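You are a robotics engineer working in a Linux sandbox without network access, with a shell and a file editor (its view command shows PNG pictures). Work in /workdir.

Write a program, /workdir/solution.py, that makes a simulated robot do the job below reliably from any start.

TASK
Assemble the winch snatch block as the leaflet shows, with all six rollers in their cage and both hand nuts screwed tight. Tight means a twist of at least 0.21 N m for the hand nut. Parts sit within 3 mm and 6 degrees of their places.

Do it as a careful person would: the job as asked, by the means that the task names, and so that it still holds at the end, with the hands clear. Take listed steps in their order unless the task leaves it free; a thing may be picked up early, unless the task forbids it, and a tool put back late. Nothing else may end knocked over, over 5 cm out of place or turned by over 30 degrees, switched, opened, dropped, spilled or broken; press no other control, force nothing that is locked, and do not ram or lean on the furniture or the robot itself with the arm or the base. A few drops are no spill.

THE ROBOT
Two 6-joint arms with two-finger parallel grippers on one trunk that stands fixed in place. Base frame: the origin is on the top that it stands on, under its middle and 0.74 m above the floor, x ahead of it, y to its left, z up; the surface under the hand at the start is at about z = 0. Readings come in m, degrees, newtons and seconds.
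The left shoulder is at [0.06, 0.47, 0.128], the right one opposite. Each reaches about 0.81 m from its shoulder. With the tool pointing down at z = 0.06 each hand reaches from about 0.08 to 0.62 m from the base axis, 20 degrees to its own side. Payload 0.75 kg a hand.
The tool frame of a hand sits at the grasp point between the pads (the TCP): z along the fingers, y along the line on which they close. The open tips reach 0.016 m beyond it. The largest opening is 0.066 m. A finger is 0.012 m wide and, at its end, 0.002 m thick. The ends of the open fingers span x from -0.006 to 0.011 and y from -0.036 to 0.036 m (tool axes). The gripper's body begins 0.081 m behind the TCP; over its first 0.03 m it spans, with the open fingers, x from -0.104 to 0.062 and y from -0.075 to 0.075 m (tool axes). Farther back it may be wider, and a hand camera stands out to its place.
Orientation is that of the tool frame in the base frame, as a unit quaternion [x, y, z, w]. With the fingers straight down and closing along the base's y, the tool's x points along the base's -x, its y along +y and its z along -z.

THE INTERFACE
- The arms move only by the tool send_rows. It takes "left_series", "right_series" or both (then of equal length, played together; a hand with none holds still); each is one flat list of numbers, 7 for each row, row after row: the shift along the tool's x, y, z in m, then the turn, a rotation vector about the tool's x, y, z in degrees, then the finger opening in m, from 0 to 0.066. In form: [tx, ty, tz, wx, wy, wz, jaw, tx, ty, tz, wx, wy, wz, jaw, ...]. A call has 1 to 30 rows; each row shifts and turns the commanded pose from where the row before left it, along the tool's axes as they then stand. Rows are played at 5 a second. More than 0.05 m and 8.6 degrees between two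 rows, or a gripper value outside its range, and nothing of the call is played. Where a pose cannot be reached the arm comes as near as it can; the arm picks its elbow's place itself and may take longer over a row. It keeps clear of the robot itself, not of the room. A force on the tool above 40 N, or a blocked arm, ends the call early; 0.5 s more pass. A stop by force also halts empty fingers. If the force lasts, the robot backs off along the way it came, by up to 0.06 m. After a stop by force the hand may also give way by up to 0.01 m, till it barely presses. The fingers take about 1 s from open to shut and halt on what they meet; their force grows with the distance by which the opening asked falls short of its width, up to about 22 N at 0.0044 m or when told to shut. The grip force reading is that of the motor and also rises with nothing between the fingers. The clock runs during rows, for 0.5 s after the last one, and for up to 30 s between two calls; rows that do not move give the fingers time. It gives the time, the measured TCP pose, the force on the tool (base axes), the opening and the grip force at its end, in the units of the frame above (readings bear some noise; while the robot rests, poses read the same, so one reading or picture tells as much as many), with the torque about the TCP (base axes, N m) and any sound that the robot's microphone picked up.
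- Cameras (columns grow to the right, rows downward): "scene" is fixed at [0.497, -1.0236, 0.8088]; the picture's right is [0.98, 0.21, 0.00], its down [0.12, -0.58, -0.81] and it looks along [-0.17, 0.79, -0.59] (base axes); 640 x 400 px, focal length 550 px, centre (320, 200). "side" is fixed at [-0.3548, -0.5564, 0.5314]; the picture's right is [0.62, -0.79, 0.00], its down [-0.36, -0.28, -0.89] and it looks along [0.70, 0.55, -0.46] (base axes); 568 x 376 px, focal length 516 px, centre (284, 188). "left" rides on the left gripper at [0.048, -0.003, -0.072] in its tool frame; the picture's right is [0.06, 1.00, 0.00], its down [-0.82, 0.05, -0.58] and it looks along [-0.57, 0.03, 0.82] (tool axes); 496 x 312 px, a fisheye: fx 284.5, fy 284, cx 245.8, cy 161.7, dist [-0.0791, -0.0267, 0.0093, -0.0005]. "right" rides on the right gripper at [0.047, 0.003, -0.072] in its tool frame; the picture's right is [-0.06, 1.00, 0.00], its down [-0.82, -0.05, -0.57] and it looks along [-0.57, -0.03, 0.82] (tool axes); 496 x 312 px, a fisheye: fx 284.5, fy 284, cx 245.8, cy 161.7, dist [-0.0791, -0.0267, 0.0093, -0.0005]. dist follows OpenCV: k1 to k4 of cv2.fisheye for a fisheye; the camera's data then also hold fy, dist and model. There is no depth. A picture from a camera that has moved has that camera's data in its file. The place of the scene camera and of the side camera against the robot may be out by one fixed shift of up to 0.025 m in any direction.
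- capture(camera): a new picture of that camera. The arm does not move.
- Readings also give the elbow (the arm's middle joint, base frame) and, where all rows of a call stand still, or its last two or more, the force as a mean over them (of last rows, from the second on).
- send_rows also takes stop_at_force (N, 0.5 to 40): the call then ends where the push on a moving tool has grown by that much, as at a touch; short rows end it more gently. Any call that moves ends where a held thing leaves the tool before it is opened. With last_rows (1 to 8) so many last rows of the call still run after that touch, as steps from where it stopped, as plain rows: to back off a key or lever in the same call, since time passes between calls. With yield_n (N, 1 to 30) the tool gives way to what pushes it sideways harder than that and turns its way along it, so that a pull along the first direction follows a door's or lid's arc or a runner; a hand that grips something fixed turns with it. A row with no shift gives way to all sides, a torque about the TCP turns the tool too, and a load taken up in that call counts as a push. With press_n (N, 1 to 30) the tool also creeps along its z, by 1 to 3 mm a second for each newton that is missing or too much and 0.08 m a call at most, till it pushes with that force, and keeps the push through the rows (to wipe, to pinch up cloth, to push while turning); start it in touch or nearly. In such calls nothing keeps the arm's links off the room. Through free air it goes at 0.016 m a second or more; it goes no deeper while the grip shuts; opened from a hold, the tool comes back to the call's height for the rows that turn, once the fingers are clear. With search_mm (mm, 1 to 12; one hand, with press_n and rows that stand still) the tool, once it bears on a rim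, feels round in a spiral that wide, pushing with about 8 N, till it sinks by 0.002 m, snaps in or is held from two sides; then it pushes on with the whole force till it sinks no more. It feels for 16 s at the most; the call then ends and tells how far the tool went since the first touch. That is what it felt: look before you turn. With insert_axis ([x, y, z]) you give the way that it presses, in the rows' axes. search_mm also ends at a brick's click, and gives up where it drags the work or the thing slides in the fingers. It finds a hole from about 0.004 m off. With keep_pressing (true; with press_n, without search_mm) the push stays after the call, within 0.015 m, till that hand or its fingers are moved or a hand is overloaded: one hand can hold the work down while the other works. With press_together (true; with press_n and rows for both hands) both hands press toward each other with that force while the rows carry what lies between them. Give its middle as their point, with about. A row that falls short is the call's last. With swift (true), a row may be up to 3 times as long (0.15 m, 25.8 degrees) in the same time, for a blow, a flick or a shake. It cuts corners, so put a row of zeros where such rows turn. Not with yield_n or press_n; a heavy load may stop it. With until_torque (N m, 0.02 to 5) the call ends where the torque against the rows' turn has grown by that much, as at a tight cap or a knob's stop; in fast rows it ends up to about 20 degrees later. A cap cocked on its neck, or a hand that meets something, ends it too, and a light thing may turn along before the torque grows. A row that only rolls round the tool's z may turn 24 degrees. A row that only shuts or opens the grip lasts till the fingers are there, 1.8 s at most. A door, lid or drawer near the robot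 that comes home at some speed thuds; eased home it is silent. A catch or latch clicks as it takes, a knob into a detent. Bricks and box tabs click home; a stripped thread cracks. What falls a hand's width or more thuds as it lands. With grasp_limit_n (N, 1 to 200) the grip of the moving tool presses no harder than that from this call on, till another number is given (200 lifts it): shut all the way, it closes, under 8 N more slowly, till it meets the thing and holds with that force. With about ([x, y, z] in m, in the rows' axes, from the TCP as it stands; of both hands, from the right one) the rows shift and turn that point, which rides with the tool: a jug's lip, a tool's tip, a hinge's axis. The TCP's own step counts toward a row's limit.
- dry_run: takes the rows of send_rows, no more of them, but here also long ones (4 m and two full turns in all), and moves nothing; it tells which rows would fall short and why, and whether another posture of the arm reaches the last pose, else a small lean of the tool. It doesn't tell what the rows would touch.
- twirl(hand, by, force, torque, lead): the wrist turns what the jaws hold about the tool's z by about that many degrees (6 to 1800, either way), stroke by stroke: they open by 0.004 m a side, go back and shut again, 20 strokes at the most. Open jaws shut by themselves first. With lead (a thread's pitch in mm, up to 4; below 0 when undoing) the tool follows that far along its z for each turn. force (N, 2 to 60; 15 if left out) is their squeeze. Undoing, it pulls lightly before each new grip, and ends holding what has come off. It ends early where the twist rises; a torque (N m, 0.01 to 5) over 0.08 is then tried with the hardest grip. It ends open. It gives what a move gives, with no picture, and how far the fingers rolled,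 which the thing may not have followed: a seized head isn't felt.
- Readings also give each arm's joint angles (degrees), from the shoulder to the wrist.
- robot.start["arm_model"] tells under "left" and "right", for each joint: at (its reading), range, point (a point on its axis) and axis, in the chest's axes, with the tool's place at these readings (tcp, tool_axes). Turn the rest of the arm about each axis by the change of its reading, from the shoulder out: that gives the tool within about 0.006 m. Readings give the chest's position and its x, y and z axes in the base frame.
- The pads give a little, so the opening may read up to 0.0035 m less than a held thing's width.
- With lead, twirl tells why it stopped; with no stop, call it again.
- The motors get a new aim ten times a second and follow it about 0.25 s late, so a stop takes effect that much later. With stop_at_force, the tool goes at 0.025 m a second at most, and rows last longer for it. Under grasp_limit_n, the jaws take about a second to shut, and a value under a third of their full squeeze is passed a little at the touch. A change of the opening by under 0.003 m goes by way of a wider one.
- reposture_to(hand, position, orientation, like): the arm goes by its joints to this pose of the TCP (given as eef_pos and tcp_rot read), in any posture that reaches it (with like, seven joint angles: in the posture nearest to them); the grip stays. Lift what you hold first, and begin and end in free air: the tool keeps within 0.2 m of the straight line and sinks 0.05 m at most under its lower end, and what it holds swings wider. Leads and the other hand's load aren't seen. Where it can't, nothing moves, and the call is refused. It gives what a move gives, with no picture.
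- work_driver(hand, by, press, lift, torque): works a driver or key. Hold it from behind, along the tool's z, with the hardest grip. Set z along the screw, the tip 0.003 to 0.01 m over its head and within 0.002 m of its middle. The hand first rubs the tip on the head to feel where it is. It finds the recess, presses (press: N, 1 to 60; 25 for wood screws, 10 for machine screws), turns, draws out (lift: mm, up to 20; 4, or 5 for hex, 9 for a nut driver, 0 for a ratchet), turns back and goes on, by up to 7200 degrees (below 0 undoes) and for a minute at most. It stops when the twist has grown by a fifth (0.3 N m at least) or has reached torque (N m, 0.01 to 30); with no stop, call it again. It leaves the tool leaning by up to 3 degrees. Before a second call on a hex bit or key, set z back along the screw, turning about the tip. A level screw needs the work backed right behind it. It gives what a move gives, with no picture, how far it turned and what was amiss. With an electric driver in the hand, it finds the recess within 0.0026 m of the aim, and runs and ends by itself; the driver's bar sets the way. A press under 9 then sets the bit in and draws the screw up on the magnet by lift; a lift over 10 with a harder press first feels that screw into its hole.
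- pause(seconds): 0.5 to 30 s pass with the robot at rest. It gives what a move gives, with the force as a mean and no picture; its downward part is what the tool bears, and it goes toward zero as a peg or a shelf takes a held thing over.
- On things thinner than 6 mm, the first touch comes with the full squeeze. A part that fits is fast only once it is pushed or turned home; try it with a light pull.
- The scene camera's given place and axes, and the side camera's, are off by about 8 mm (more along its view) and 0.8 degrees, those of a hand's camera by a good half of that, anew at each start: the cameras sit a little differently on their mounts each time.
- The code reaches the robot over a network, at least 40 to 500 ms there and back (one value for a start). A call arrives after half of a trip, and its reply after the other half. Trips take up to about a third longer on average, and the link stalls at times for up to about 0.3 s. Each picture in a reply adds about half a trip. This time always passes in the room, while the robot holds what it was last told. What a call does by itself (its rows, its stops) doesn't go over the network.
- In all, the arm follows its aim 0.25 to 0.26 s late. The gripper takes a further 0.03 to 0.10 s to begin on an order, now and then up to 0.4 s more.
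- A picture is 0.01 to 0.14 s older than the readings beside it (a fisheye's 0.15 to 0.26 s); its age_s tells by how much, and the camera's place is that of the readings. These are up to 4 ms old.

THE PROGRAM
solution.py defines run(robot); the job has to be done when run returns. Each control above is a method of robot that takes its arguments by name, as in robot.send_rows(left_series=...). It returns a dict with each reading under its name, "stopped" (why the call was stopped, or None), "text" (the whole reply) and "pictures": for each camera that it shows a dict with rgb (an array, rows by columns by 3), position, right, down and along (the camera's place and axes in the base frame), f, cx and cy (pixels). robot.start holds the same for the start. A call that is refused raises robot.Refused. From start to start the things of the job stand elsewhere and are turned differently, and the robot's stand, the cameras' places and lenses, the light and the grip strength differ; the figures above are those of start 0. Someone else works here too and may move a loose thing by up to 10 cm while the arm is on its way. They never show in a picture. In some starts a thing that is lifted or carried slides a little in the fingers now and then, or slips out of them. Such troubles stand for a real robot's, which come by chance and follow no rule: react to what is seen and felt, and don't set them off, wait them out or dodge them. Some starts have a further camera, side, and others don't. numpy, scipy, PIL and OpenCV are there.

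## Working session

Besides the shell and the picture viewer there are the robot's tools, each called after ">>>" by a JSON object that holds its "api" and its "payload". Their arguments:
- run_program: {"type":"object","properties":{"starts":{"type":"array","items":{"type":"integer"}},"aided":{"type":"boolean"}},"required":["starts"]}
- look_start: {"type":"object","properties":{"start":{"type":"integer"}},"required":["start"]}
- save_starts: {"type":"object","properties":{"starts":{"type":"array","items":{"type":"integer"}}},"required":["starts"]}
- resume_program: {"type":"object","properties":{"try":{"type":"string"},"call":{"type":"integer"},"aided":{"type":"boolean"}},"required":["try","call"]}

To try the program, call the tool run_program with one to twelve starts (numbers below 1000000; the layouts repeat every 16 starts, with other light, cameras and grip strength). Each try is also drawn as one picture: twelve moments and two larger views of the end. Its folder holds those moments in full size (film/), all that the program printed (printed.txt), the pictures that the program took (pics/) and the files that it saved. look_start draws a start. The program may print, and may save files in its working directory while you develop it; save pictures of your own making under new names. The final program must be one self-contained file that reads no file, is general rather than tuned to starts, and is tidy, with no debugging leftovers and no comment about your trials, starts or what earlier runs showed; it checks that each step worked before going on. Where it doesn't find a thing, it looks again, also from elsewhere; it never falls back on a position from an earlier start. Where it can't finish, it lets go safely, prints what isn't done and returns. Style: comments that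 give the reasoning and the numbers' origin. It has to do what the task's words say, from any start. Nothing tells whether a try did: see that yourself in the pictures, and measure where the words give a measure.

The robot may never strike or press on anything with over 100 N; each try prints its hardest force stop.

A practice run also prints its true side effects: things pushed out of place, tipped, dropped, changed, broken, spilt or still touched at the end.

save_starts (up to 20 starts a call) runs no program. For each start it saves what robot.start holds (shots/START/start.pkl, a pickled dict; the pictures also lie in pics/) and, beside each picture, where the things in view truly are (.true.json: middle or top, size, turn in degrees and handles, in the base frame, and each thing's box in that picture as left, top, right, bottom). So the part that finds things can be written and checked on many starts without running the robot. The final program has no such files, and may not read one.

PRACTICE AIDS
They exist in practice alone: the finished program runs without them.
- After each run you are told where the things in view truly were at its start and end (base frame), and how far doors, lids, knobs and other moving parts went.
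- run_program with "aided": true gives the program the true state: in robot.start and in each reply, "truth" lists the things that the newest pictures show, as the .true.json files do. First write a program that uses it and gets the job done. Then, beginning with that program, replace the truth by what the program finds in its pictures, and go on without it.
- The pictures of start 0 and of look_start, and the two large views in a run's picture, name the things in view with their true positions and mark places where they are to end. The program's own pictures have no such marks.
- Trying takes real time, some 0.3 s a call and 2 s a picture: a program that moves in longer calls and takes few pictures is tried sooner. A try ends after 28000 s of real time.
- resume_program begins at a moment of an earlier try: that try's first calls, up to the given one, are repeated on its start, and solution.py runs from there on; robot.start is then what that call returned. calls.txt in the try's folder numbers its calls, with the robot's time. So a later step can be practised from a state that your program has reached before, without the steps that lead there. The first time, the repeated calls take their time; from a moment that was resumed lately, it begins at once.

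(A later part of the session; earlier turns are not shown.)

```bash
cd /workdir && cat dev/src/20_arm.py
```

```text
# ------------------------------------------------------------------------------- arms

# The hand frame in the tool frame; the fingertips' middle was triangulated from pictures.
HAND = pose((3.45, 0, 16), np.diag([-1.0, 1.0, -1.0]))
OPEN = 66.0
# How far each joint trails its command, either way, before friction lets it move.
SLACK = np.array([0.17, 1.05, 0.42, 0.15, 0.25, 0.15]) * DEG
# A joint counts as reversed in full once it has to go back by twice this; about 0.4 mm.
REVERSAL = np.array([0.05, 0.05, 0.06, 0.15, 0.1, 0.3]) * DEG

# What parts an arm's readings from the truth, with the spread that each term may have.
# These terms account for the camera's true pose to about 0.3 mm and 0.1 degrees.
OFFSET, FLEX, SHIFT, LEAN, MOUNT = (slice(0, 6), slice(6, 10), slice(10, 13),
                                    slice(13, 15), slice(15, 18))
ERROR_SPREAD = np.r_[np.array([1.2, 0.5, 0.5, 3.5, 3.5, 1.5]) * DEG,  # joint zeros
                     np.array([0.1, 0.15, 0.3, 0.3]) * DEG,           # bending per N m
                     4, 4, 5, 0.5 * DEG, 0.5 * DEG,                   # the arm's foot
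                     np.full(3, 0.35 * DEG)]                          # camera on its mount


class Linkage:
    """One arm's six joints: waist, shoulder, elbow, forearm roll, wrist pitch and roll."""

    def __init__(self, start, side):
        model = start["arm_model"][side]
        points = np.array(model["point"]) * 1000
        self.shoulder = points[1] + np.array(start["chest position"]) * 1000
        upper = points[3] - points[1]
        self.links = length([upper, points[5] - points[3],
                             np.array(model["tcp"]) * 1000 - points[5]])
        # The upper arm is cranked: the elbow lies ahead of where the shoulder's angle points.
        ahead = np.cross(model["axis"][1], (0, 0, 1))
        self.crank = np.arctan2(upper @ ahead, upper[2]) - model["at"][1] * DEG
        self.limits = np.delete(model["range"], 2, axis=0) * DEG
        self.errors = np.zeros(len(ERROR_SPREAD))
        self.mid_bench = self.joints(pose((300, self.shoulder[1] / 3, 60)))

    def chain(self, q):
        """The hand's pose, and each joint's axis and a point on it."""
        waist = rot_z(q[0])
        elbow = self.shoulder + self.links[0] * waist @ rot_y(q[1] + self.crank)[:, 2]
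        forearm = waist @ rot_y(q[1] + q[2]) @ rot_z(q[3])
        wrist = elbow + self.links[1] * forearm[:, 2]
        tool = forearm @ rot_y(q[4]) @ rot_z(q[5])
        axes = [waist[:, 2], waist[:, 1], waist[:, 1], forearm[:, 2], forearm[:, 1], tool[:, 2]]
        points = [self.shoulder, self.shoulder, elbow, wrist, wrist, wrist]
        return (pose(wrist + self.links[2] * tool[:, 2], tool) @ HAND,
                np.array(axes), np.array(points))

    def jacobian(self, q):
        hand, axes, points = self.chain(q)
        return np.vstack([np.cross(axes, hand[:3, 3] - points).T, axes.T])

    def joints(self, hand):
        """Inverse of chain(); a pose out of reach gives a stretched elbow."""
        tool = hand @ inverse(HAND)
        wrist = tool[:3, 3] - self.links[2] * tool[:3, 2] - self.shoulder
        a, b = self.links[:2]
        bend = np.arccos(np.clip((wrist @ wrist - a * a - b * b) / (2 * a * b), -1, 1))
        waist = np.arctan2(wrist[1], wrist[0])
        upper = (np.arctan2(length(wrist[:2]), wrist[2])
                 - np.arctan2(b * np.sin(bend), a + b * np.cos(bend)))
        rest = (rot_z(waist) @ rot_y(upper + bend)).T @ tool[:3, :3]
        return np.array([waist, upper - self.crank, bend + self.crank,
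                         np.arctan2(rest[1, 2], rest[0, 2]), tilt_of(rest),
                         np.arctan2(rest[2, 1], -rest[2, 0])])

    def _misreading(self, q, errors):
        """True minus read joint angles: a false zero, and bending under the arm's weight."""
        hand, axes, points = self.chain(q)
        middles = [(points[1] + points[2]) / 2, (points[2] + points[3]) / 2,
                   apply(hand, (0, 0, 125))]
        # About 8 N a link; only the proportions matter, as the give is calibrated.
        levers = np.array([sum(m - points[j] for m in middles[min(j, 3) - 1:])
                           for j in range(1, 5)])
        torques = 0.008 * (axes[1:5, 1] * levers[:, 0] - axes[1:5, 0] * levers[:, 1])
        return errors[OFFSET] + np.r_[0, errors[FLEX] * torques, 0]

    def _footing(self, errors):
        """Misplacement of the whole arm, such that SHIFT is the hand's error at mid-bench."""
        q = self.mid_bench
        bent = self.chain(q + self._misreading(q, errors))[0][:3, 3]
        lean = rot(np.r_[errors[LEAN], 0])
        return pose(self.chain(q)[0][:3, 3] + errors[SHIFT] - lean @ bent, lean)

    def true_pose(self, q, errors=None):
        errors = self.errors if errors is None else errors
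        return self._footing(errors) @ self.chain(q + self._misreading(q, errors))[0]

    def readings_at(self, hand):
        """The joint readings at which the hand truly has this pose."""
        q = self.joints(inverse(self._footing(self.errors)) @ hand)
        return q - self._misreading(q - self.errors[OFFSET], self.errors)

    def reaches(self, hand, least_bend=20 * DEG):
        """A nearly straight elbow counts as out of reach: friction rules the arm there."""
        q = self.readings_at(hand)
        spare = np.minimum(q - self.limits[:, 0], self.limits[:, 1] - q)
        return q[2] - self.crank > least_bend and q[4] > 12 * DEG and spare.min() > 5 * DEG


class Arm:
    """Moves one hand to true poses, making up for the friction in its joints."""

    def __init__(self, robot, side):
        self.robot, self.side = robot, side
        self.linkage = Linkage(robot.start, side)
        self._take(robot.start)
        self.mount = inverse(self.read) @ camera_pose(robot.start["pictures"][side])
        self.aim = self.read        # the commanded pose, in the terms of the readings
        self.sense = np.zeros(6)    # the way each joint was last driven, -1 to 1
        self.jaw = OPEN             # the commanded opening
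        self.load = None            # the part in the fingers
        self.held = np.eye(4)       # its pose in the hand frame

    def _take(self, reply):
        self.reply = reply
        self.read = pose(np.array(reply[self.side + "_eef_pos"]) * 1000,
                         Rotation.from_quat(reply[self.side + "_tcp_rot"]).as_matrix()) @ HAND
        self.q = self.linkage.joints(self.read)
        self.opening = reply[self.side + "_opening"] * 1000

    @property
    def hand(self):
        return self.linkage.true_pose(self.q)

    @property
    def tip(self):
        """The point, in the hand frame, that has to land exactly."""
        return self.held[:3, 3] if self.load else np.zeros(3)

    @property
    def push(self):
        """The upward force on the hand in N, the joints' friction included."""
        return self.reply[self.side + "_wrist_force"][2]

    def bearing(self, position):
        offset = np.asarray(position)[:2] - self.linkage.shoulder[:2]
        return np.arctan2(offset[1], offset[0])

    def look(self):
        time.sleep(0.2)   # a picture is about that old, and must not show the arm still moving
        return View(self, self.robot.capture(camera=self.side)["pictures"][self.side])

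    def _rows(self, aims):
        """Rows that lead the command through these poses, within the row limits."""
        rows = []
        tools = [aim @ inverse(HAND) for aim in [self.aim, *aims]]
        for old, new in zip(tools, tools[1:]):
            twist = twist_between(old, new)
            count = 1 + int(max(length(twist[:3]) / 49, length(twist[3:]) / (8.5 * DEG)))
            for i in range(count):
                axes = nudged(old, twist * i / count)[:3, :3]
                rows.append([*(twist[:3] @ axes / count / 1000),
                             *(twist[3:] @ axes / count / DEG), self.jaw / 1000])
        return rows

    def _series(self, rows):
        return {self.side + "_series": [float(value) for row in rows for value in row]}

    def _send(self, aims, **options):
        rows = self._rows(aims)
        for i in range(0, len(rows), 30):
            self._take(self.robot.send_rows(**self._series(rows[i:i + 30]), **options))
            if self.reply["stopped"] or "out of reach" in self.reply["text"]:
                # The command stays about where the arm got to.
                self.aim, self.sense = self.read, np.zeros(6)
                raise Setback(f"the {self.side} arm stopped: "
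                              f"{self.reply['stopped'] or 'pose out of reach'}")
        self.aim = aims[-1]

    def follow(self, path, rest=0):
        """Leads the hand through these poses, a row each.

        A joint trails its command by what its load takes, which the present readings show,
        plus its slack in the sense of its motion. Where it reverses, the command jumps across
        the slack; otherwise the wrist would start early and swing the fingers 6 mm aside.
        """
        sag = self.linkage.joints(self.aim) - self.q - SLACK * self.sense
        aims, goals = [], [self.q, *map(self.linkage.readings_at, path)]
        for old, new in zip(goals, goals[1:]):
            self.sense = np.clip(self.sense + (new - old) / REVERSAL, -1, 1)
            aims.append(self.linkage.chain(new + sag + SLACK * self.sense)[0])
        self._send(aims + aims[-1:] * rest)

    def polar(self, hand):
        """A pose as the arm has it: radius, bearing, height, roll and a lean vector."""
        bearing = self.bearing(hand[:3, 3])
        return np.r_[length(hand[:2, 3] - self.linkage.shoulder[:2]), bearing, hand[2, 3],
                     wrap(yaw_of(hand) - bearing), rotvec(rot_z(-yaw_of(hand)) @ hand[:3, :3])]

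    def from_polar(self, radius, bearing, z, roll, *lean):
        return pose(self.linkage.shoulder * (1, 1, 0) + polar(radius, bearing, z),
                    rot_z(bearing + roll) @ rot(lean or (0, 0, 0)))

    def within_reach(self, hand):
        """The pose, leant and shifted along the arm just as far as it needs to get there."""
        radial = polar(1, self.bearing(hand[:3, 3]))
        side = 1 if self.polar(hand)[0] > 200 else -1
        for _ in range(30):
            if self.linkage.reaches(hand):
                return hand
            hand = nudged(hand, side * np.r_[-2 * radial, np.cross(radial, (0, 0, 2 * DEG))])
        raise Setback(f"the {self.side} arm cannot reach a place")

    def way(self, stations, pace):
        """Poses from here through the stations, at so many mm a row.

        The way curves round the arm's foot, and the hand turns as its wrist allows.
        """
        path, stations = [], [self.hand, *stations]
        for start, end in zip(stations, stations[1:]):
            old, new = self.polar(start), self.polar(end)
            change = new - old
            turn = np.hypot(change[1] + change[3], length(change[4:]))
            count = 1 + int(max(length(end[:3, 3] - start[:3, 3]) / pace, turn / (7.5 * DEG)))
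            path += [self.from_polar(*at) for at in np.linspace(old, new, count + 1)[1:]]
        return [self.within_reach(hand) for hand in path]

    def move(self, *stations, pace=35, rest=0):
        self.follow(self.way(stations, pace), rest)

    def miss(self, goal):
        return apply(goal, self.tip) - apply(self.hand, self.tip)

    def approach(self, goal):
        """Comes down through free air in shrinking steps, so that it does not overshoot."""
        for _ in range(8):
            gap = -self.miss(goal)[2]
            if gap < 1.5:
                break
            self.move(raised(goal, max(0.0, gap / 3 - 2)), pace=12)

    def lower(self, goal, pace=5.0, force=5.0):
        """Sinks to the goal, or until something holds it up with that force; gives the height
        that is left. The arm is a spring of 1 to 5 N a mm, so short steps keep a touch gentle.
        It also keeps its line best like this, with every joint sliding steadily one way."""
        free, stalls = self.push + 10 * (1 - self.sense[1]), 0
        while (gap := -self.miss(goal)[2]) > 0.6 and self.push < free + force and stalls < 4:
            step = min(gap, pace)
            self.follow([raised(goal, gap - step * share) for share in (0.5, 1)])
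            if gap + self.miss(goal)[2] > step / 2:
                free, stalls = min(free, self.push), 0
            else:
                stalls += 1
            note("lower", None, [], self.miss(goal) @ rot_z(self.q[0]), self.push)
        return gap

    def rise(self, height):
        """Goes straight up; the first short step shows how much a new load weighs."""
        start = self.hand
        for z in {min(6, height): 0, min(14, height): 0, height: 0}:
            self.move(raised(start, z), pace=12)

    def fingers(self, opening):
        self.jaw = float(np.clip(opening, 0, OPEN))
        self._send([self.aim] * 2)
```

```bash
cd /workdir && cat dev/src/30_view.py dev/src/40_fit.py dev/src/45_search.py
```

```text
# ---------------------------------------------------------------------------- pictures

# Brightness and two colour differences; the latter weigh more, since shadows spare them.
OPPONENT = np.array([[0.58, 0.58, 0.58], [1.2, -1.2, 0], [0.6, 0.6, -1.2]], np.float32)
LEVELS = 32   # colours are kept as 16-bit integers with this many steps a grey level


def camera_pose(picture):
    axes = np.array([picture["right"], picture["down"], picture["along"]]).T
    return pose(np.array(picture["position"]) * 1000, Rotation.from_matrix(axes).as_matrix())


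def sample(image, pixels):
    """The image at a two-dimensional array of pixel positions; zero outside it."""
    return cv2.remap(image, np.ascontiguousarray(pixels, np.float32), None, cv2.INTER_LINEAR)


class View:
    """One picture of a hand's fisheye camera, with the arm's readings at that moment."""

    def __init__(self, arm, picture):
        self.arm, self.q, self.opening = arm, arm.q, arm.opening
        self.focal = np.array([picture["f"], picture["fy"]])
        self.centre = np.array([picture["cx"], picture["cy"]])
        self.distortion = [*picture["dist"][::-1], 1]
        # A root curve evens out the contrast between shade and glare.
        tones = 24 * np.sqrt(np.asarray(picture["rgb"], np.float32) + 15)
        colours = cv2.GaussianBlur(tones @ OPPONENT.T, (0, 0), 0.8)
        self.colours = (colours * LEVELS).astype(np.int16)
        self.grain = np.median(length(np.diff(colours[:150], axis=1)))
        self.place()

    def camera_with(self, errors):
        hand = self.arm.linkage.true_pose(self.q, errors)
        return hand @ pose(axes=rot(errors[MOUNT])) @ self.arm.mount

    def place(self):
        """Works out where the camera stood, and which pixels the fingers leave clear."""
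        self.hand = self.arm.linkage.true_pose(self.q)
        self.camera = self.camera_with(self.arm.linkage.errors)
        clear = np.zeros(self.colours.shape[:2], np.uint8)
        cv2.circle(clear, tuple(self.centre.astype(int).tolist()), 272, 1, -1)   # the lens's rim
        for side in (-1, 1):
            corners = finger_corners(self.opening, side)
            for lower, upper in zip(corners, corners[1:]):
                pixels = self.project(apply(self.hand, np.linspace(lower, upper, 5)))
                cv2.fillConvexPoly(clear, cv2.convexHull(np.int32(pixels.reshape(-1, 2))), 0)
        self.clear = cv2.erode(clear, np.ones((7, 7), np.uint8), borderValue=0)

    def project(self, points, camera=None):
        camera = self.camera if camera is None else camera
        local = (points - camera[:3, 3]) @ camera[:3, :3]
        off_axis = np.hypot(local[..., 0], local[..., 1]) + 1e-9
        angle = np.minimum(np.arctan2(off_axis, local[..., 2]), 1.35)
        scale = angle * np.polyval(self.distortion, angle * angle) / off_axis
        return self.centre + self.focal * local[..., :2] * scale[..., None]

    def faces(self, position, radius):
        """Whether a thing of this size is at least partly in the picture, and not too aslant."""
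        sight = position - self.camera[:3, 3]
        beyond = abs(self.project(position) - self.centre) - self.centre
        return (beyond < self.focal * radius / length(sight)).all() and -sight[2] > 0.6 * length(sight)

    def outline(self, edges, frame):
        """Where edge points of a body lie: in space, in the picture, and the normals there."""
        points, tangents = apply(frame, edges[:, :3]), edges[:, 3:6] @ frame[:3, :3].T
        aside = np.cross(points - self.camera[:3, 3], tangents)
        points = points + aside * (edges[:, 6] / length(aside))[:, None]
        pixels = self.project(points)
        normals = (self.project(points + 0.1 * tangents) - pixels)[:, ::-1] * (1, -1)
        return points, pixels, normals / (length(normals)[:, None] + 1e-9)

    def visible_outline(self, part, others=()):
        """The same for those edge points that neither fingers nor parts hide."""
        points, pixels, normals = self.outline(part.shape.edges, part.pose)
        seen = np.flatnonzero(sample(self.clear, pixels[None])[0])
        sights = self.camera[:3, 3] - points[seen]
        steps = np.r_[1:10:1.5, 10:90:3][:, None, None]
        on_the_way = points[seen] + steps * sights / length(sights)[:, None]
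        free = np.ones(len(seen), bool)
        for body in {part, *others}:
            if len(seen) and apart(body.pose, part.pose) < body.shape.radius + part.shape.radius + 30:
                free &= (body.distance(on_the_way) > np.where(steps[..., 0] < 9, -0.7, 0)).all(axis=0)
        return points[seen[free]], pixels[seen[free]], normals[seen[free]]

    def find_edges(self, pixels, normals, reach):
        """Seeks an edge along each normal; gives its offset in pixels and its clarity, 0 to 1."""
        offsets = np.arange(-reach - 1, reach + 1.1, 0.5)
        line = pixels[:, None] + offsets[:, None] * normals[:, None]
        tangents = (normals[:, ::-1] * (1, -1))[:, None]
        left, middle, right = (sample(self.colours, line + 1.2 * s * tangents) / LEVELS
                               for s in (-1, 0, 1))
        profile = (left + middle + right) / 3
        slope = length(profile[:, 2:] - profile[:, :-2])
        askew = length(right - left)[:, 2:-2] / 2.4
        before, at, after, offsets = slope[:, :-2], slope[:, 1:-1], slope[:, 2:], offsets[2:-2]
        peaks = np.where((at >= before) & (at > after) & (at > 1.7 * askew), at, 0)
        best = np.arange(len(at)), (peaks * np.exp(-(offsets / reach) ** 2)).argmax(axis=1)
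        vertex = (after - before)[best] / (4 * (2 * at - before - after)[best] + 1e-6)
        clarity = peaks[best] ** 4 / (peaks[best] ** 4 + (2.5 * self.grain) ** 4)
        return offsets[best[1]] + np.clip(vertex, -0.25, 0.25), clarity

    def plan(self, area, z, scale=1):
        """The picture laid onto an area (corner, size) at height z, at so many mm a pixel.

        Gives the window of the area that it covers, the colours there and which are valid.
        """
        xs, ys = (corner + scale * (np.arange(size // (4 * scale)) * 4 + 1.5)
                  for corner, size in np.transpose(area))
        grid = np.stack([*np.meshgrid(xs, ys), np.full((len(ys), len(xs)), z)], axis=-1)
        # Beyond 50 degrees from the vertical a picture is too coarse to be of use.
        steep = length(grid - self.camera[:3, 3]) < (self.camera[2, 3] - z) / np.cos(50 * DEG)
        pixels = self.project(grid).astype(np.float32)
        x, y, w, h = np.maximum(cv2.boundingRect(sample(self.clear, pixels) * steep), (0, 0, 1, 1))
        pixels, steep = (cv2.resize(coarse[y:y + h, x:x + w], None, fx=4, fy=4)
                         for coarse in (pixels, steep.astype(np.uint8)))
        return (np.s_[4 * y:4 * (y + h), 4 * x:4 * (x + w)],
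                sample(self.colours, pixels).astype(np.float32) / LEVELS,
                sample(self.clear, pixels) * steep)
# ------------------------------------------------------------- fitting parts to pictures

def spread(level=5.0, height=2.0, tilt=0.2, turn=10.0):
    """How far a pose may be off, as a twist; tilt and turn are given in degrees."""
    return np.array([level, level, height, tilt * DEG, tilt * DEG, turn * DEG])


def edge_equations(view, part, others, reach, pivot):
    """For each visible edge point: how far off it is found, how clearly, and how its
    picture moves with a twist of the part about the pivot."""
    points, pixels, normals = view.visible_outline(part, others)
    if not len(points):
        return np.zeros(0), np.zeros(0), np.zeros((0, 6))
    shifted = view.project(points + 0.01 * np.eye(3)[:, None])
    by_shift = ((shifted - pixels) * normals).sum(axis=-1).T / 0.01
    return (*view.find_edges(pixels, normals, reach),
            np.c_[by_shift, np.cross(points - pivot, by_shift)])


def robust_step(slopes, misses, weights, scale, stiffness, pull):
    """Least squares that discounts misses beyond "scale", tied to "pull" by a prior."""
    step = np.zeros(len(pull))
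    for widen in (3, 1.7, 1, 1):
        trust = weights / (1 + ((misses - slopes @ step) / (scale * widen)) ** 2)
        information = slopes.T @ (slopes * trust[:, None]) + stiffness
        step = np.linalg.solve(information, slopes.T @ (trust * misses) + stiffness @ pull)
    return step, information


def carry(parts, frame):
    """Gives the first part this pose, and takes the others along."""
    move = frame @ inverse(parts[0].pose)
    for part in parts[1:]:
        part.pose = move @ part.pose
    parts[0].pose = frame


def refine(part, views, freedom, others=(), reaches=(4, 2.5, 1.5), riders=()):
    """Fits a part's pose to the edges in the pictures; gives the share of edges found.

    Riders are parts that move with it, and whose edges count too.
    """
    expected, bodies = part.pose, [part, *riders]
    for reach in reaches:
        misses, clarity, slopes = map(np.concatenate, zip(
            *(edge_equations(view, body, others, reach, part.position)
              for view in views for body in bodies)))
        step, _ = robust_step(slopes, misses, clarity, reach / 4, np.diag(freedom ** -2),
                              twist_between(part.pose, expected))
        carry(bodies, nudged(part.pose, step))
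    found = clarity * np.exp(-((misses - slopes @ step) / 0.9) ** 2)
    # A part of which little is in view cannot earn full support.
    part.support = found.sum() / max(len(found), 0.4 * len(part.shape.edges))
    part.evidence = found.sum() / (len(found) + len(part.shape.edges))
    return part.support


def edge_field(colours, grain, blur):
    """Each pixel's edge direction as a doubled-angle vector, of length 1 on a clear edge.

    Doubling the angle makes light-on-dark and dark-on-light alike, as steel requires.
    """
    smooth = cv2.GaussianBlur(colours, (0, 0), blur)
    gx, gy = (cv2.Sobel(smooth, cv2.CV_32F, *d, scale=1 / 8) for d in ((1, 0), (0, 1)))
    xx, yy, xy = (cv2.transform(a * b, np.ones((1, 3))) for a, b in ((gx, gx), (gy, gy), (gx, gy)))
    return np.dstack([xx - yy, 2 * xy]) / (xx + yy + np.float32(2 * grain / blur) ** 2)[..., None]


def doubled(normals):
    return np.c_[normals[:, 0] ** 2 - normals[:, 1] ** 2, 2 * normals[:, 0] * normals[:, 1]]


def shift_scores(view, points, normals, shifts, blur, clear=1):
    """How well an outline matches the picture's edges after each of these shifts in space."""
    field = edge_field(view.colours.astype(np.float32) / LEVELS, view.grain, blur)
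    found = sample(field * np.atleast_3d(np.float32(clear)), view.project(points + shifts[:, None]))
    return (found * doubled(normals)).sum(axis=(1, 2))


def lattice(extents, step):
    return np.array(list(itertools.product(
        *(step * np.arange(-(extent // step), extent // step + 1) for extent in extents))))


# -------------------------------------------------------------------------- calibration

def fit_mount(arm, views):
    """Finds where the camera sits from the outline of the fingers in its own pictures."""
    def outlines():
        return [(v, *v.outline(finger_edges(v.opening), v.hand)) for v in views]

    def shift_fingers(shift):
        arm.mount = pose(-shift) @ arm.mount
        for view in views:
            view.place()

    for extent, step, blur in ((13, 1.6, 3.5), (2, 0.5, 1.5)):
        shifts = lattice([extent] * 3, step)
        shift_fingers(shifts[np.argmax(sum(
            shift_scores(view, points[::2], normals[::2], shifts @ view.hand[:3, :3].T, blur)
            for view, points, _, normals in outlines()[::2]))])
    for reach in (3, 2):
        equations = []
        for view, points, pixels, normals in outlines():
            shifted = view.project(points + 0.01 * view.hand[:3, :3].T[:, None])
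            equations.append((((shifted - pixels) * normals).sum(axis=-1).T / 0.01,
                              *view.find_edges(pixels, normals, reach)))
        slopes, misses, clarity = map(np.concatenate, zip(*equations))
        shift_fingers(robust_step(slopes, misses, clarity, 0.5, np.eye(3), np.zeros(3))[0])


def camera_twists(view, arms):
    """How the camera moves, about the base's origin, with each error term of the arms."""
    errors = view.arm.linkage.errors
    moves = [view.camera_with(errors + step) @ inverse(view.camera)
             for step in 1e-4 * np.eye(len(errors))]
    own = np.array([twist_between(np.eye(4), move) for move in moves]).T / 1e-4
    return np.hstack([own * (arm is view.arm) for arm in arms])


def amend_errors(arms, views, step):
    for arm, own in zip(arms, np.split(step, len(arms))):
        arm.linkage.errors = arm.linkage.errors + own
    for view in views:
        view.place()


def matching_spots(views, z, reach):
    """Spots on the bench that two pictures both show: their indices and the two positions."""
    scale, half, plans = 2, 7, []
    for view in views:
        image = np.zeros((*BENCH[1, ::-1] // scale, 4), np.uint8)
        window, colours, valid = view.plan(BENCH, z, scale)
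        image[window] = np.dstack([np.clip(colours * 0.4 + (-50, 128, 128), 0, 255), valid])
        plans.append(image)
    reach //= scale
    border = half + reach
    for i, image in enumerate(plans):
        inner = cv2.erode(image[..., 3], np.ones((2 * half + 1,) * 2, np.uint8))
        inner = np.pad(inner[border:-border, border:-border], border) * open_bench(BENCH, scale)
        corners = cv2.goodFeaturesToTrack(image[..., 0], 30, 0.01, half, mask=inner, blockSize=5)
        for x, y in [] if corners is None else corners[:, 0].astype(int):
            patch = image[y - half:y + half + 1, x - half:x + half + 1, :3]
            for j in (j for j, other in enumerate(plans) if j != i and other[y, x, 3]):
                near = plans[j][y - border:y + border + 1, x - border:x + border + 1]
                likeness = cv2.matchTemplate(near[..., :3], patch, cv2.TM_CCOEFF_NORMED)
                _, peak, _, (u, v) = cv2.minMaxLoc(likeness)
                if (peak > 0.8 and 0 < min(u, v) and max(u, v) < 2 * reach
                        and near[v:v + 2 * half, u:u + 2 * half, 3].all()):
                    fine = [(c - a) / (2 * (2 * peak - a - c) + 1e-9)
                            for a, _, c in (likeness[v, u - 1:u + 2], likeness[v - 1:v + 2, u])]
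                    spots = np.array([(x, y), np.add((x + u - reach, y + v - reach), fine)])
                    yield (i, j), BENCH[0] + scale * spots


def calibrate_roughly(arms, views):
    """Sets the arms' error terms so that all pictures agree about the bench."""
    z = 12   # the usual height of a spot: most lie on parts and tray rims
    for reach in (44, 16, 8):
        twists = [camera_twists(view, arms) for view in views]
        slopes, misses = [], []
        for pair, spots in matching_spots(views, z, reach):
            moves, leans = [], []
            for k, point in zip(pair, np.c_[spots, (z, z)]):
                sight = point - views[k].camera[:3, 3]
                move = twists[k][:3] + np.cross(twists[k][3:].T, point).T
                leans.append(sight[:2] / sight[2])
                moves.append(move[:2] - np.outer(leans[-1], move[2]))
            # A spot's height is known to some 7 mm only, which blurs it along the parallax.
            parallax = leans[0] - leans[1]
            along = parallax / length(parallax)
            axes = np.array([along / np.hypot(1, 7 * length(parallax)), along[::-1] * (1, -1)])
            slopes.extend(axes @ (moves[0] - moves[1]))
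            misses.extend(axes @ (spots[1] - spots[0]))
        if len(misses) < 100:
            raise Setback("the hand cameras' pictures do not match up")
        step, _ = robust_step(np.array(slopes), np.array(misses), 0.5, reach / 12,
                              np.diag(np.tile(ERROR_SPREAD, len(arms)) ** -2),
                              -np.concatenate([arm.linkage.errors for arm in arms]))
        amend_errors(arms, views, step)


def calibrate_finely(arms, scenes, reaches=(3, 2, 1.5)):
    """Fits the error terms together with the parts' poses; a scene is (views, parts).

    That the parts rest level, at known heights, fixes the hands' tilt and height.
    """
    sightings = [(part, views, parts) for views, parts in scenes for part in parts]
    twists = {view: camera_twists(view, arms) for views, _ in scenes for view in views}
    spreads = [ERROR_SPREAD] * len(arms) + [spread(20, 0.5 + np.ptp(part.levels), 0.1)
                                            for part, *_ in sightings]
    stiffness, terms = np.diag(np.concatenate(spreads) ** -2), len(ERROR_SPREAD) * len(arms)
    for reach in reaches:
        equations, pull = [], [-arm.linkage.errors for arm in arms]
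        for k, (part, views, others) in enumerate(sightings):
            pull.append(twist_between(part.pose, resting_pose(part)))
            for view in views:
                misses, clarity, by_twist = edge_equations(view, part, others, reach, part.position)
                shift, turn = twists[view][:3], twists[view][3:]
                slopes = np.zeros((len(misses), len(stiffness)))
                slopes[:, :terms] = -by_twist @ np.r_[shift + np.cross(turn.T, part.position).T, turn]
                slopes[:, terms + 6 * k:terms + 6 * k + 6] = by_twist
                equations.append((slopes, misses, clarity))
        slopes, misses, clarity = map(np.concatenate, zip(*equations))
        # Neighbouring edge points share their errors, hence the low weight.
        step, _ = robust_step(slopes, misses, 0.3 * clarity, reach / 4, stiffness, np.concatenate(pull))
        amend_errors(arms, twists, step[:terms])
        for (part, *_), twist in zip(sightings, step[terms:].reshape(-1, 6)):
            part.pose = nudged(part.pose, twist)


def resting_pose(part):
    """The part's pose made level and put at the nearest height that it can rest at."""
    level = min(part.levels, key=lambda z: abs(z - part.position[2]))
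    return pose((*part.position[:2], level), rot_z(yaw_of(part.pose)))
# ------------------------------------------------------------------ searching for parts

class Search:
    """Looks for parts in an area, in several pictures at once.

    Laid onto the plane of a part's top face, the pictures agree on that face's rim,
    while stains, shadows and reflections fall apart and fade in the mean.
    """

    def __init__(self, views, area=BENCH):
        self.views, self.area, self.fields = views, np.array(area).astype(int), {}

    def field(self, z):
        z = 2 * round(z / 2)
        if z not in self.fields:
            total = np.zeros((*self.area[1, ::-1], 2), np.float32)
            count = np.full((*self.area[1, ::-1], 1), 0.5, np.float32)   # one picture is weak proof
            for view in self.views:
                window, colours, valid = view.plan(self.area, z)
                total[window] += edge_field(colours, view.grain, 0.9) * valid[..., None]
                count[window] += valid[..., None]
            self.fields[z] = (total / count * 127).astype(np.int8)
        return self.fields[z].astype(np.float32) / 127

    def likeness(self, edges, level):
        """A map of how well these edges match, for each place of their origin."""
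        spots, normals = seen_from_above(edges)
        half = int(abs(spots).max()) + 2
        result = 0
        for z in np.unique(edges[:, 2]):
            kernel, chosen = np.zeros((2 * half + 1, 2 * half + 1, 2), np.float32), edges[:, 2] == z
            x, y = np.round(spots[chosen] + half).astype(int).T
            np.add.at(kernel, (y, x), doubled(normals[chosen]) / len(edges))
            field = self.field(level + z)
            result = result + sum(cv2.filter2D(field[..., i], -1, kernel[..., i],
                                               borderType=cv2.BORDER_CONSTANT) for i in (0, 1))
        return result

    def best_turn(self, shape, position):
        turns = np.arange(0, shape.period + 1e-3, 1.5 / shape.radius)
        scores = np.zeros(len(turns))
        for z in np.unique(shape.top_view[:, 2]):
            field, edges = self.field(position[2] + z), shape.top_view[shape.top_view[:, 2] == z]
            for i, turn in enumerate(turns):
                spots, normals = seen_from_above(turned(edges, turn))
                found = sample(field, [spots + position[:2] - self.area[0]])[0]
                scores[i] += (found * doubled(normals)).sum()
        return turns[scores.argmax()]

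    def guesses(self, shape, known):
        """Likely poses, best first, away from the parts that are known to be elsewhere."""
        maps = np.array([np.max([self.likeness(edges, level) for edges in shape.patterns], axis=0)
                         for level in shape.levels])
        best = maps.max(axis=0) * open_bench(self.area)
        while best.max() > 0.12:
            y, x = np.unravel_index(best.argmax(), best.shape)
            cv2.circle(best, (int(x), int(y)), 7, 0, -1)
            position = np.r_[self.area[0] + (x, y), shape.levels[maps[:, y, x].argmax()]]
            if not any(part.covers(position, 4) for part in known):
                yield pose(position, rot_z(self.best_turn(shape, position) if shape.period else 0))

    def find(self, shape, count, known=(), height=1.5):
        """Up to so many parts of this shape, the best supported first."""
        candidates, found = [], []
        for guess in itertools.islice(self.guesses(shape, known), 2 * count + 2):
            candidates.append(Part(shape, guess))
            views = [view for view in self.views if view.faces(guess[:3, 3], shape.radius)]
            if views:
                refine(candidates[-1], views, spread(3, height), known)
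        for part in sorted(candidates, key=lambda part: -part.evidence):
            if not any(other.covers(part.position, 4) for other in found):
                found.append(part)
        return found[:count]
```

```bash
cd /workdir && cat dev/src/50_plan.py dev/src/60_bench.py dev/src/70_handle.py dev/src/80_build.py
```

```text
# ----------------------------------------------------------------- grips and clearances

def grip(z, width, at=(0, 0), yaws=range(0, 360, 15)):
    """Hand poses in a part's frame that close on so much width, with the tips at height z."""
    return width, [pose((*at, z), rot_z(yaw * DEG)) for yaw in yaws]


GRIPS = {
    # The cheeks are gripped along their length, so that their weight cannot swivel them.
    LOWER_CHEEK: grip(22, 16, yaws=(90, 270)),
    UPPER_CHEEK: grip(7, 18, KNOB, (90, 270)),
    # A washer overhangs its riser; where it lies flat, the floor limits the depth.
    WASHER: grip(-2.5, 56),
    # The sheave is wider than the jaws. Gripped deeper, the inner finger would foul the stud.
    SHEAVE: (26, [turn @ pose((0, side * 41.8, 0)) for turn in grip(10, 0)[1] for side in (-1, 1)]),
    # These three end up flush in the sheave's bore, so they are held by their tops.
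    RACE: grip(10, 32),
    CAGE: grip(12.5, 56, yaws=range(0, 360, 60)),
    ROLLER: grip(10.5, 12),
    BUSH: grip(15, 24.4),
    EYE: grip(4, 18, (31, 0), (0, 180)),
    NUT: grip(4, 32, yaws=np.arange(22.5, 360, 45)),
}
TRAVEL = 105   # fingertip height that carries any part clear over the studs, sag included


@functools.lru_cache(64)
def hand_points(opening):
    """Points on the fingers, and on the gripper's body with its camera, in the hand frame."""
    sections = np.array([np.interp(np.r_[0:12:2, 12:54:4, 64, 82], FINGER[:, 0], column)
                         for column in FINGER.T]).T
    fingers = [(x, side * (opening / 2 + y), z) for z, x0, x1, y0, y1 in sections for side in (-1, 1)
               for x in np.linspace(x0, x1, 5) for y in np.linspace(y0, y1, 2 + int(z / 15))]
    body = itertools.product((-65, 0, 60, 110), (-75, -25, 25, 75), (92, 132, 172))
    return np.array([*fingers, *body])


def clearance(points, parts, cap=8.0):
    """How near the points come to the parts or the furniture; beyond the cap all is alike."""
    least = min(cap, furniture_distance(points).min())
    for part in parts:
        near = ((length(points[:, :2] - part.position[:2]) < part.shape.radius + cap)
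                & (points[:, 2] < part.position[2] + part.shape.height + cap))
        if near.any():
            least = min(least, part.distance(points[near]).min())
    return least


def rating(arm, hand, openings, parts):
    """How good a pose is to work in, lower being better; infinite if it will not do."""
    if not (arm.linkage.reaches(hand) and arm.linkage.reaches(raised(hand, 45))):
        return np.inf
    room = min(clearance(apply(hand, hand_points(opening)), parts) for opening in openings)
    if room < 0.3:
        return np.inf
    return 12 / (room + 1) + arm.polar(hand)[3] ** 2 / 3 + tilt_of(hand) / (4 * DEG)
# ---------------------------------------------------------------------------- the bench

# Hand stations (x, y, yaw, lean) 180 mm up, from which the cameras see every reachable
# place about three times. The wide spread of turns is what the calibration needs.
SURVEY = {
    "left": [(450, 350, -90, 30), (450, 245, -170, 15), (270, 175, -150, 15), (210, 175, -180, 30),
             (240, 105, -120, 30), (210, 35, 0, 30), (450, 70, 90, 30), (330, 315, 60, 30),
             (300, 315, 90, 15)],
    "right": [(300, -315, -60, 30), (480, -280, -60, 15), (390, -210, -30, 15), (180, -210, 0, 30),
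              (180, -35, 0, 30), (240, -35, 120, 15), (240, -105, 120, 30), (270, -175, 150, 15),
              (420, -35, 180, 30), (420, -245, 90, 15), (480, -315, 90, 30), (360, -315, 90, 30)],
}
KIT = {LOWER_CHEEK: 1, UPPER_CHEEK: 1, SHEAVE: 1, WASHER: 2, EYE: 1, CAGE: 1, RACE: 1, NUT: 2,
       BUSH: 1, ROLLER: 6}   # large before small, as large parts have roller-like details
SEEN = 0.35   # parts get a support of 0.5 to 0.9, chance matches of that size 0.1 to 0.3


class Bench:
    """What lies where, and moving the arms among it."""

    def __init__(self, robot):
        self.robot = robot
        self.arms = [Arm(robot, side) for side in SURVEY]
        self.trays, self.loose = [], []
        self.block = []   # the assembled parts, from the lower cheek on

    def others(self, part=None):
        return [other for other in self.trays + self.loose + self.block if other is not part]

    def floor(self, position):
        """Height of the bench or tray under a place."""
        return 4 * any(tray.distance([*position[:2], tray.position[2]]) < 0 for tray in self.trays)

    def travel(self, arm, goal):
        """Goes up, across and down to the goal, with the other arm out of the way."""
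        for other in self.arms:
            if other is not arm and abs(other.polar(other.hand)[1]) > 8 * DEG:
                self.park(other)
        self._cross(arm, goal)

    def park(self, arm):
        self._cross(arm, arm.from_polar(300, 0, 200, 0))

    def _cross(self, arm, goal):
        up, over = (raised(hand, max(0, TRAVEL - hand[2, 3])) for hand in (arm.hand, goal))
        # If the camera's bracket would brush something, the hand turns at mid-reach instead.
        detour = [arm.from_polar(380, np.clip(bearing, -55 * DEG, 55 * DEG), z + 20, roll)
                  for _, bearing, z, roll, *_ in map(arm.polar, (up, over))]
        for stations in ([up, over], [up, *detour, over]):
            path = arm.way([*stations, goal], 25 if arm.load else 35)
            if min(clearance(apply(hand, hand_points(OPEN)), ()) for hand in path[2:-2] or path) > 0:
                break
        arm.follow(path, rest=2)

    def survey(self):
        views = []
        for arm in self.arms:
            for x, y, yaw, lean in SURVEY[arm.side]:
                self.travel(arm, pose((x, y, 180), rot_z(yaw * DEG) @ rot_y(lean * DEG)))
                views.append(arm.look())
        return views

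    def take_stock(self):
        """Calibrates both arms on a survey, and finds the trays and the parts in it."""
        views = self.survey()
        for arm in self.arms:
            fit_mount(arm, [view for view in views if view.arm is arm])
        calibrate_roughly(self.arms, views)
        # The parts that are found serve to calibrate better, which makes a second search surer.
        for height in (6, 2):
            search = Search(views)
            self.trays, self.loose = search.find(TRAY, 2, height=height), []
            for shape, count in KIT.items():
                self.loose += search.find(shape, count, self.loose, height)
            self.scenes = [(views, self.landmarks(self.loose, 1.5 * height))]
            calibrate_finely(self.arms, self.scenes)

    def landmarks(self, parts, tolerance):
        """Copies of the parts that were seen well and rest level at a plausible height."""
        result = []
        for part in map(copy.copy, parts):
            floor = self.floor(part.position)
            part.levels = [z for z in {floor, *part.shape.levels} if (z == floor or floor and z > 4)
                           and abs(z - part.position[2]) < tolerance]
            if part.levels and part.evidence > SEEN and part.shape is not EYE:
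                result.append(part)
        return result
# ----------------------------------------------------------------------- handling parts

def locate(parts, view, others, extent):
    """Slides parts over the bench, as one, to where the picture shows them best."""
    points, _, normals = map(np.concatenate, zip(*(view.visible_outline(p, others) for p in parts)))
    if len(points):
        shifts = lattice((extent, extent, 0), 0.7)
        scores = shift_scores(view, points, normals, shifts, 1.5, view.clear)
        carry(parts, pose(shifts[scores.argmax()]) @ parts[0].pose)


def turns(period):
    """A full circle of turns in steps of this period; with none, in steps of 15 degrees."""
    return [pose(axes=rot_z(a)) for a in np.arange(0, 2 * np.pi - 1e-6, period or 15 * DEG)]


class Handler(Bench):
    """Picks parts up and sets them down."""

    def grip_options(self, arm, part, lean=0):
        """(rating, hand pose in the part's frame, opening on the way in) for each usable grip."""
        width, grips = GRIPS[part.shape]
        for hold, side, play in itertools.product(grips, {-lean, lean}, (14, 7)):
            hold = hold @ pose(axes=rot_y(side * DEG))
            hold[2, 3] = max(hold[2, 3], self.floor(part.position) + 0.3 - part.position[2])
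            opening = min(width + play, OPEN)
            cost = rating(arm, part.pose @ hold, (width, opening), self.others(part)) + 7 / play
            if cost < np.inf:
                yield cost, hold, opening

    def best_turn(self, arm, part, held, place, period):
        """The rating of the handiest way to bring a held part to a place, and its turn there."""
        width = GRIPS[part.shape][0]
        return min(((rating(arm, raised(place @ turn @ inverse(held), 4), (width + 5,), self.others(part)),
                     turn) for turn in turns(period)), key=first)

    def pick(self, part, arm, hold, opening):
        width, others, views = GRIPS[part.shape][0], self.others(part), []
        freedom = spread(3, 0.7, 1.5 if part.shape is EYE else 0.2)
        arm.jaw = OPEN
        # One picture shows the whole part, and a second shows it from just above.
        for height in (45 + min(part.shape.radius, 60), min(part.shape.height - hold[2, 3] + 8, 22)):
            if views:
                arm.approach(raised(part.pose @ hold, height))
            else:
                self.travel(arm, raised(part.pose @ hold, height))
            views.append(arm.look())
            locate([part], views[-1], others, 7)
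            refine(part, views[-1:], freedom, others)
            note("sighted", part, views)
            if part.support < SEEN:
                raise Setback(f"the {part.shape.name} is not where it was")
        arm.fingers(opening)
        if arm.lower(part.pose @ hold) > 2.5:
            raise Setback(f"the fingers met something on their way round the {part.shape.name}")
        arm.fingers(0)
        # The pads give by up to 3.5 mm.
        if not width - 4 < arm.opening < width + 2:
            raise Setback(f"the fingers did not close on the {part.shape.name}")
        arm.load, arm.held = part, inverse(arm.hand) @ part.pose
        # The fingers have centred the part between them.
        arm.held = pose((0, -apply(arm.held, hold[:3, 3])[1], 0)) @ arm.held
        note("closed", None, [], pz(arm.held), arm.opening)
        arm.rise(30)
        self.check_load(arm, arm.look())

    def check_load(self, arm, view):
        """Measures how the part lies in the fingers."""
        part = arm.load
        part.pose = view.hand @ arm.held
        refine(part, [view], spread(1, 0.3, 0.5, 3), (), (6, 3, 1.5))
        note("held", part, [view], arm.opening)
        if part.support < SEEN:
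            raise Setback(f"the {part.shape.name} has slipped")
        arm.held = inverse(view.hand) @ part.pose

    def release(self, arm, play=8, height=45):
        part = arm.load
        part.pose, arm.load = arm.hand @ arm.held, None
        arm.fingers(GRIPS[part.shape][0] + play)
        arm.rise(height)

    def free_spots(self, part, arms):
        """Places on the bare bench with room for a part, those first that the arms reach best."""
        middle = part.shape.tubes[:, :2].mean(axis=0)
        size = (length(part.shape.tubes[:, :2] - middle) + part.shape.tubes[:, 3]).max()
        spots = lattice((200, 440, 0), 10) + (300, 0, 2)
        room = np.min([furniture_distance(spots) - 50,
                       *(other.distance(spots + (0, 0, other.position[2])) for other in self.others(part))], axis=0) - size
        strain = sum(((length(spots - arm.linkage.shoulder * (1, 1, 0)) - 400) / 80) ** 4 for arm in arms)
        order = np.argsort(strain + 200 / np.clip(room, 1, 50))
        return [(pose(spot * (1, 1, 0)), pose((*-middle, 0))) for spot in spots[order][room[order] > 8]]

    def set_down(self, arm, arms):
        """Stands the held part on the bench where these arms can get at it."""
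        part = arm.load
        for spot, origin in self.free_spots(part, {arm, *arms})[:60]:
            cost, turn = self.best_turn(arm, part, arm.held @ inverse(origin), spot, 0)
            if cost < np.inf:
                break
        else:
            raise Setback(f"there is no room to set the {part.shape.name} down")
        place = spot @ turn @ origin
        self.travel(arm, raised(place @ inverse(arm.held), 50))
        self.check_load(arm, arm.look())
        goal = place @ inverse(arm.held)
        goal = raised(goal, max(0, -goal[2, 3]))
        arm.approach(raised(goal, 6))
        arm.lower(raised(goal, -0.5), pace=3.5)
        self.release(arm)
        part.pose = pose((*part.position[:2], 0), rot_z(yaw_of(part.pose)))

    def fetch(self, part, place):
        """Picks the part up, with an upright hand that can bring it to the place.

        If no hand can do both, the part is first stood where one can.
        """
        def placing(arm, hold):
            return self.best_turn(arm, part, inverse(hold), place, part.shape.period)[0]

        for _ in range(3):
            grips = {arm: sorted(self.grip_options(arm, part), key=first)[:4] for arm in self.arms}
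            cost, *choice = min(((cost + placing(arm, hold), arm, hold, opening) for arm in self.arms
                                 for cost, hold, opening in grips[arm]), key=first, default=[np.inf])
            if cost < np.inf:
                note("fetch", part, [], choice[0].side, cost)
                self.pick(part, *choice)
                return choice[0]
            options = [(cost, arm, hold, opening) for arm in self.arms for lean in (0, 12, 24)
                       for cost, hold, opening in self.grip_options(arm, part, lean)]
            if not options:
                break
            cost, arm, *choice = min(options, key=first)
            note("ferry", part, [], arm.side, cost)
            self.pick(part, arm, *choice)
            self.set_down(arm, [min(self.arms, key=lambda arm: arm.polar(place)[0])])
        raise Setback(f"there is no way to grip the {part.shape.name}")
# ------------------------------------------------------------------------- the assembly

class Step(NamedTuple):
    """One part's way into the block; all heights count from the lower cheek's underside."""
    shape: Shape
    seat: tuple           # where it ends
    gate: float           # the height at which the fit becomes close
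    tips: float = 0       # the fingertips stay above this; the part falls the rest of the way
    guides: tuple = ()    # the parts, loose themselves, that it has to be centred on


STEPS = [
    Step(WASHER, (0, 0, 8), 41, 13),
    Step(SHEAVE, (0, 0, 12), 17),
    Step(RACE, (0, 0, 12), 41),
    Step(CAGE, (0, 0, 12), 34, 34, (RACE, SHEAVE)),
    *(Step(ROLLER, tuple(polar(22.4, a, 14)), 34, 35, (RACE, SHEAVE, CAGE)) for a in PRONGS - 30 * DEG),
    Step(WASHER, (0, 0, 34), 41, 34),
    Step(BUSH, (*STUD_2, 8), 41),
    Step(EYE, (*STUD_2, 8), 38, 22, (BUSH,)),
    Step(UPPER_CHEEK, (0, 0, 38), 43),
]
STUD_TOP = 63


class Assembler(Handler):

    def study_cheek(self):
        """Looks at the lower cheek from close by, so that the calibration is best there."""
        cheek, views = next(part for part in self.loose if part.shape is LOWER_CHEEK), []
        arm = min(self.arms, key=lambda arm: arm.polar(cheek.pose)[0])
        radius, bearing = arm.polar(cheek.pose @ pose((30, 0, 0)))[:2]
        for roll, height in ((-120, 85), (-40, 110), (40, 85), (120, 110)):
            hand = arm.from_polar(radius, bearing, height, roll * DEG)
            if rating(arm, hand, (OPEN,), ()) < np.inf:
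                self.travel(arm, hand)
                views.append(arm.look())
                refine(cheek, views[-1:], spread(3, 0.5))
                note("cheek", cheek, views)
        self.scenes.append((views, [cheek]))
        calibrate_finely(self.arms, self.scenes)
        note("cheek", cheek, views)
        self.loose.remove(cheek)
        self.block.append(cheek)

    def seat(self, step):
        """Where the step's part belongs, as the block stands now."""
        frame = self.block[0].pose
        guides = [part for part in self.block if part.shape in step.guides]
        if step.shape is ROLLER:
            frame = pose(frame[:3, 3], rot_z(yaw_of(guides[-1].pose)))
        stud = apply(frame, (*(STUD_2 if step.shape is EYE else MAIN_STUD), 0))
        shift = np.mean([part.position - stud for part in guides] or [np.zeros(3)], axis=0)
        return pose(shift * (1, 1, 0)) @ frame @ pose(step.seat)

    def track_block(self, view, step):
        """Updates the block's pose, as every touch may shift it, and those of the guides."""
        others = self.block + [view.arm.load] * bool(view.arm.load)
        locate(self.block, view, others, 3)
        refine(self.block[0], [view], spread(2, 0.05, 0.02, 2), others, riders=self.block[1:])
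        note("block", self.block + [view.arm.load] * bool(view.arm.load), [view])
        if self.block[0].support < 0.25:
            raise Setback("the block is not where it was")
        for part in self.block:
            if part.shape in step.guides:
                refine(part, [view], spread(0.3, 0.02, 0.02, 3), others, (3, 1.5))
                note("guide", None, [], part.shape.name, part.support, pz(inverse(self.block[0].pose) @ part.pose))

    def install(self, step):
        part = max((part for part in self.loose if part.shape is step.shape), key=lambda p: p.evidence)
        arm = self.fetch(part, raised(self.seat(step), 10))
        drop = max(-1.0, step.tips - step.seat[2] - inverse(arm.held)[2, 3])
        turn = self.best_turn(arm, part, arm.held, raised(self.seat(step), drop))[1]
        arm.held = arm.held @ inverse(turn)

        def hand_at(height):
            return raised(self.seat(step), height - step.seat[2]) @ inverse(arm.held)

        def sight():
            view = arm.look()
            self.check_load(arm, view)
            if part.shape is not UPPER_CHEEK:
                self.track_block(view, step)

        self.travel(arm, hand_at(STUD_TOP + 30))
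        arm.approach(hand_at(STUD_TOP + 9))
        sight()
        arm.lower(hand_at(step.gate + 10), pace=6)
        for attempt in range(8):
            sight()
            aside = pose(polar(0.6 * (attempt > 1), attempt * 2.4))
            short = arm.lower(aside @ hand_at(step.gate - 5), pace=2.5)
            if short < 2:
                short = arm.lower(hand_at(step.seat[2] + drop))
            note("SHORT", None, [], part.shape.name, attempt, (arm.hand @ arm.held)[2, 3] - self.block[0].position[2])
            self.check_load(arm, arm.look())
            if -arm.miss(hand_at(step.seat[2] + drop))[2] < 2.5:
                break
            arm.rise(10)
        self.release(arm, 5)
        arm.jaw = OPEN
        arm.rise(10)
        view = arm.look()
        part.pose = self.seat(step)
        self.loose.remove(part)
        self.block.append(part)
        self.track_block(view, step)
        refine(part, [view], spread(1, 1, 1, 5), self.block)
        note("SEATED", self.block[::-1], [view], pz(inverse(self.block[0].pose) @ part.pose))
```

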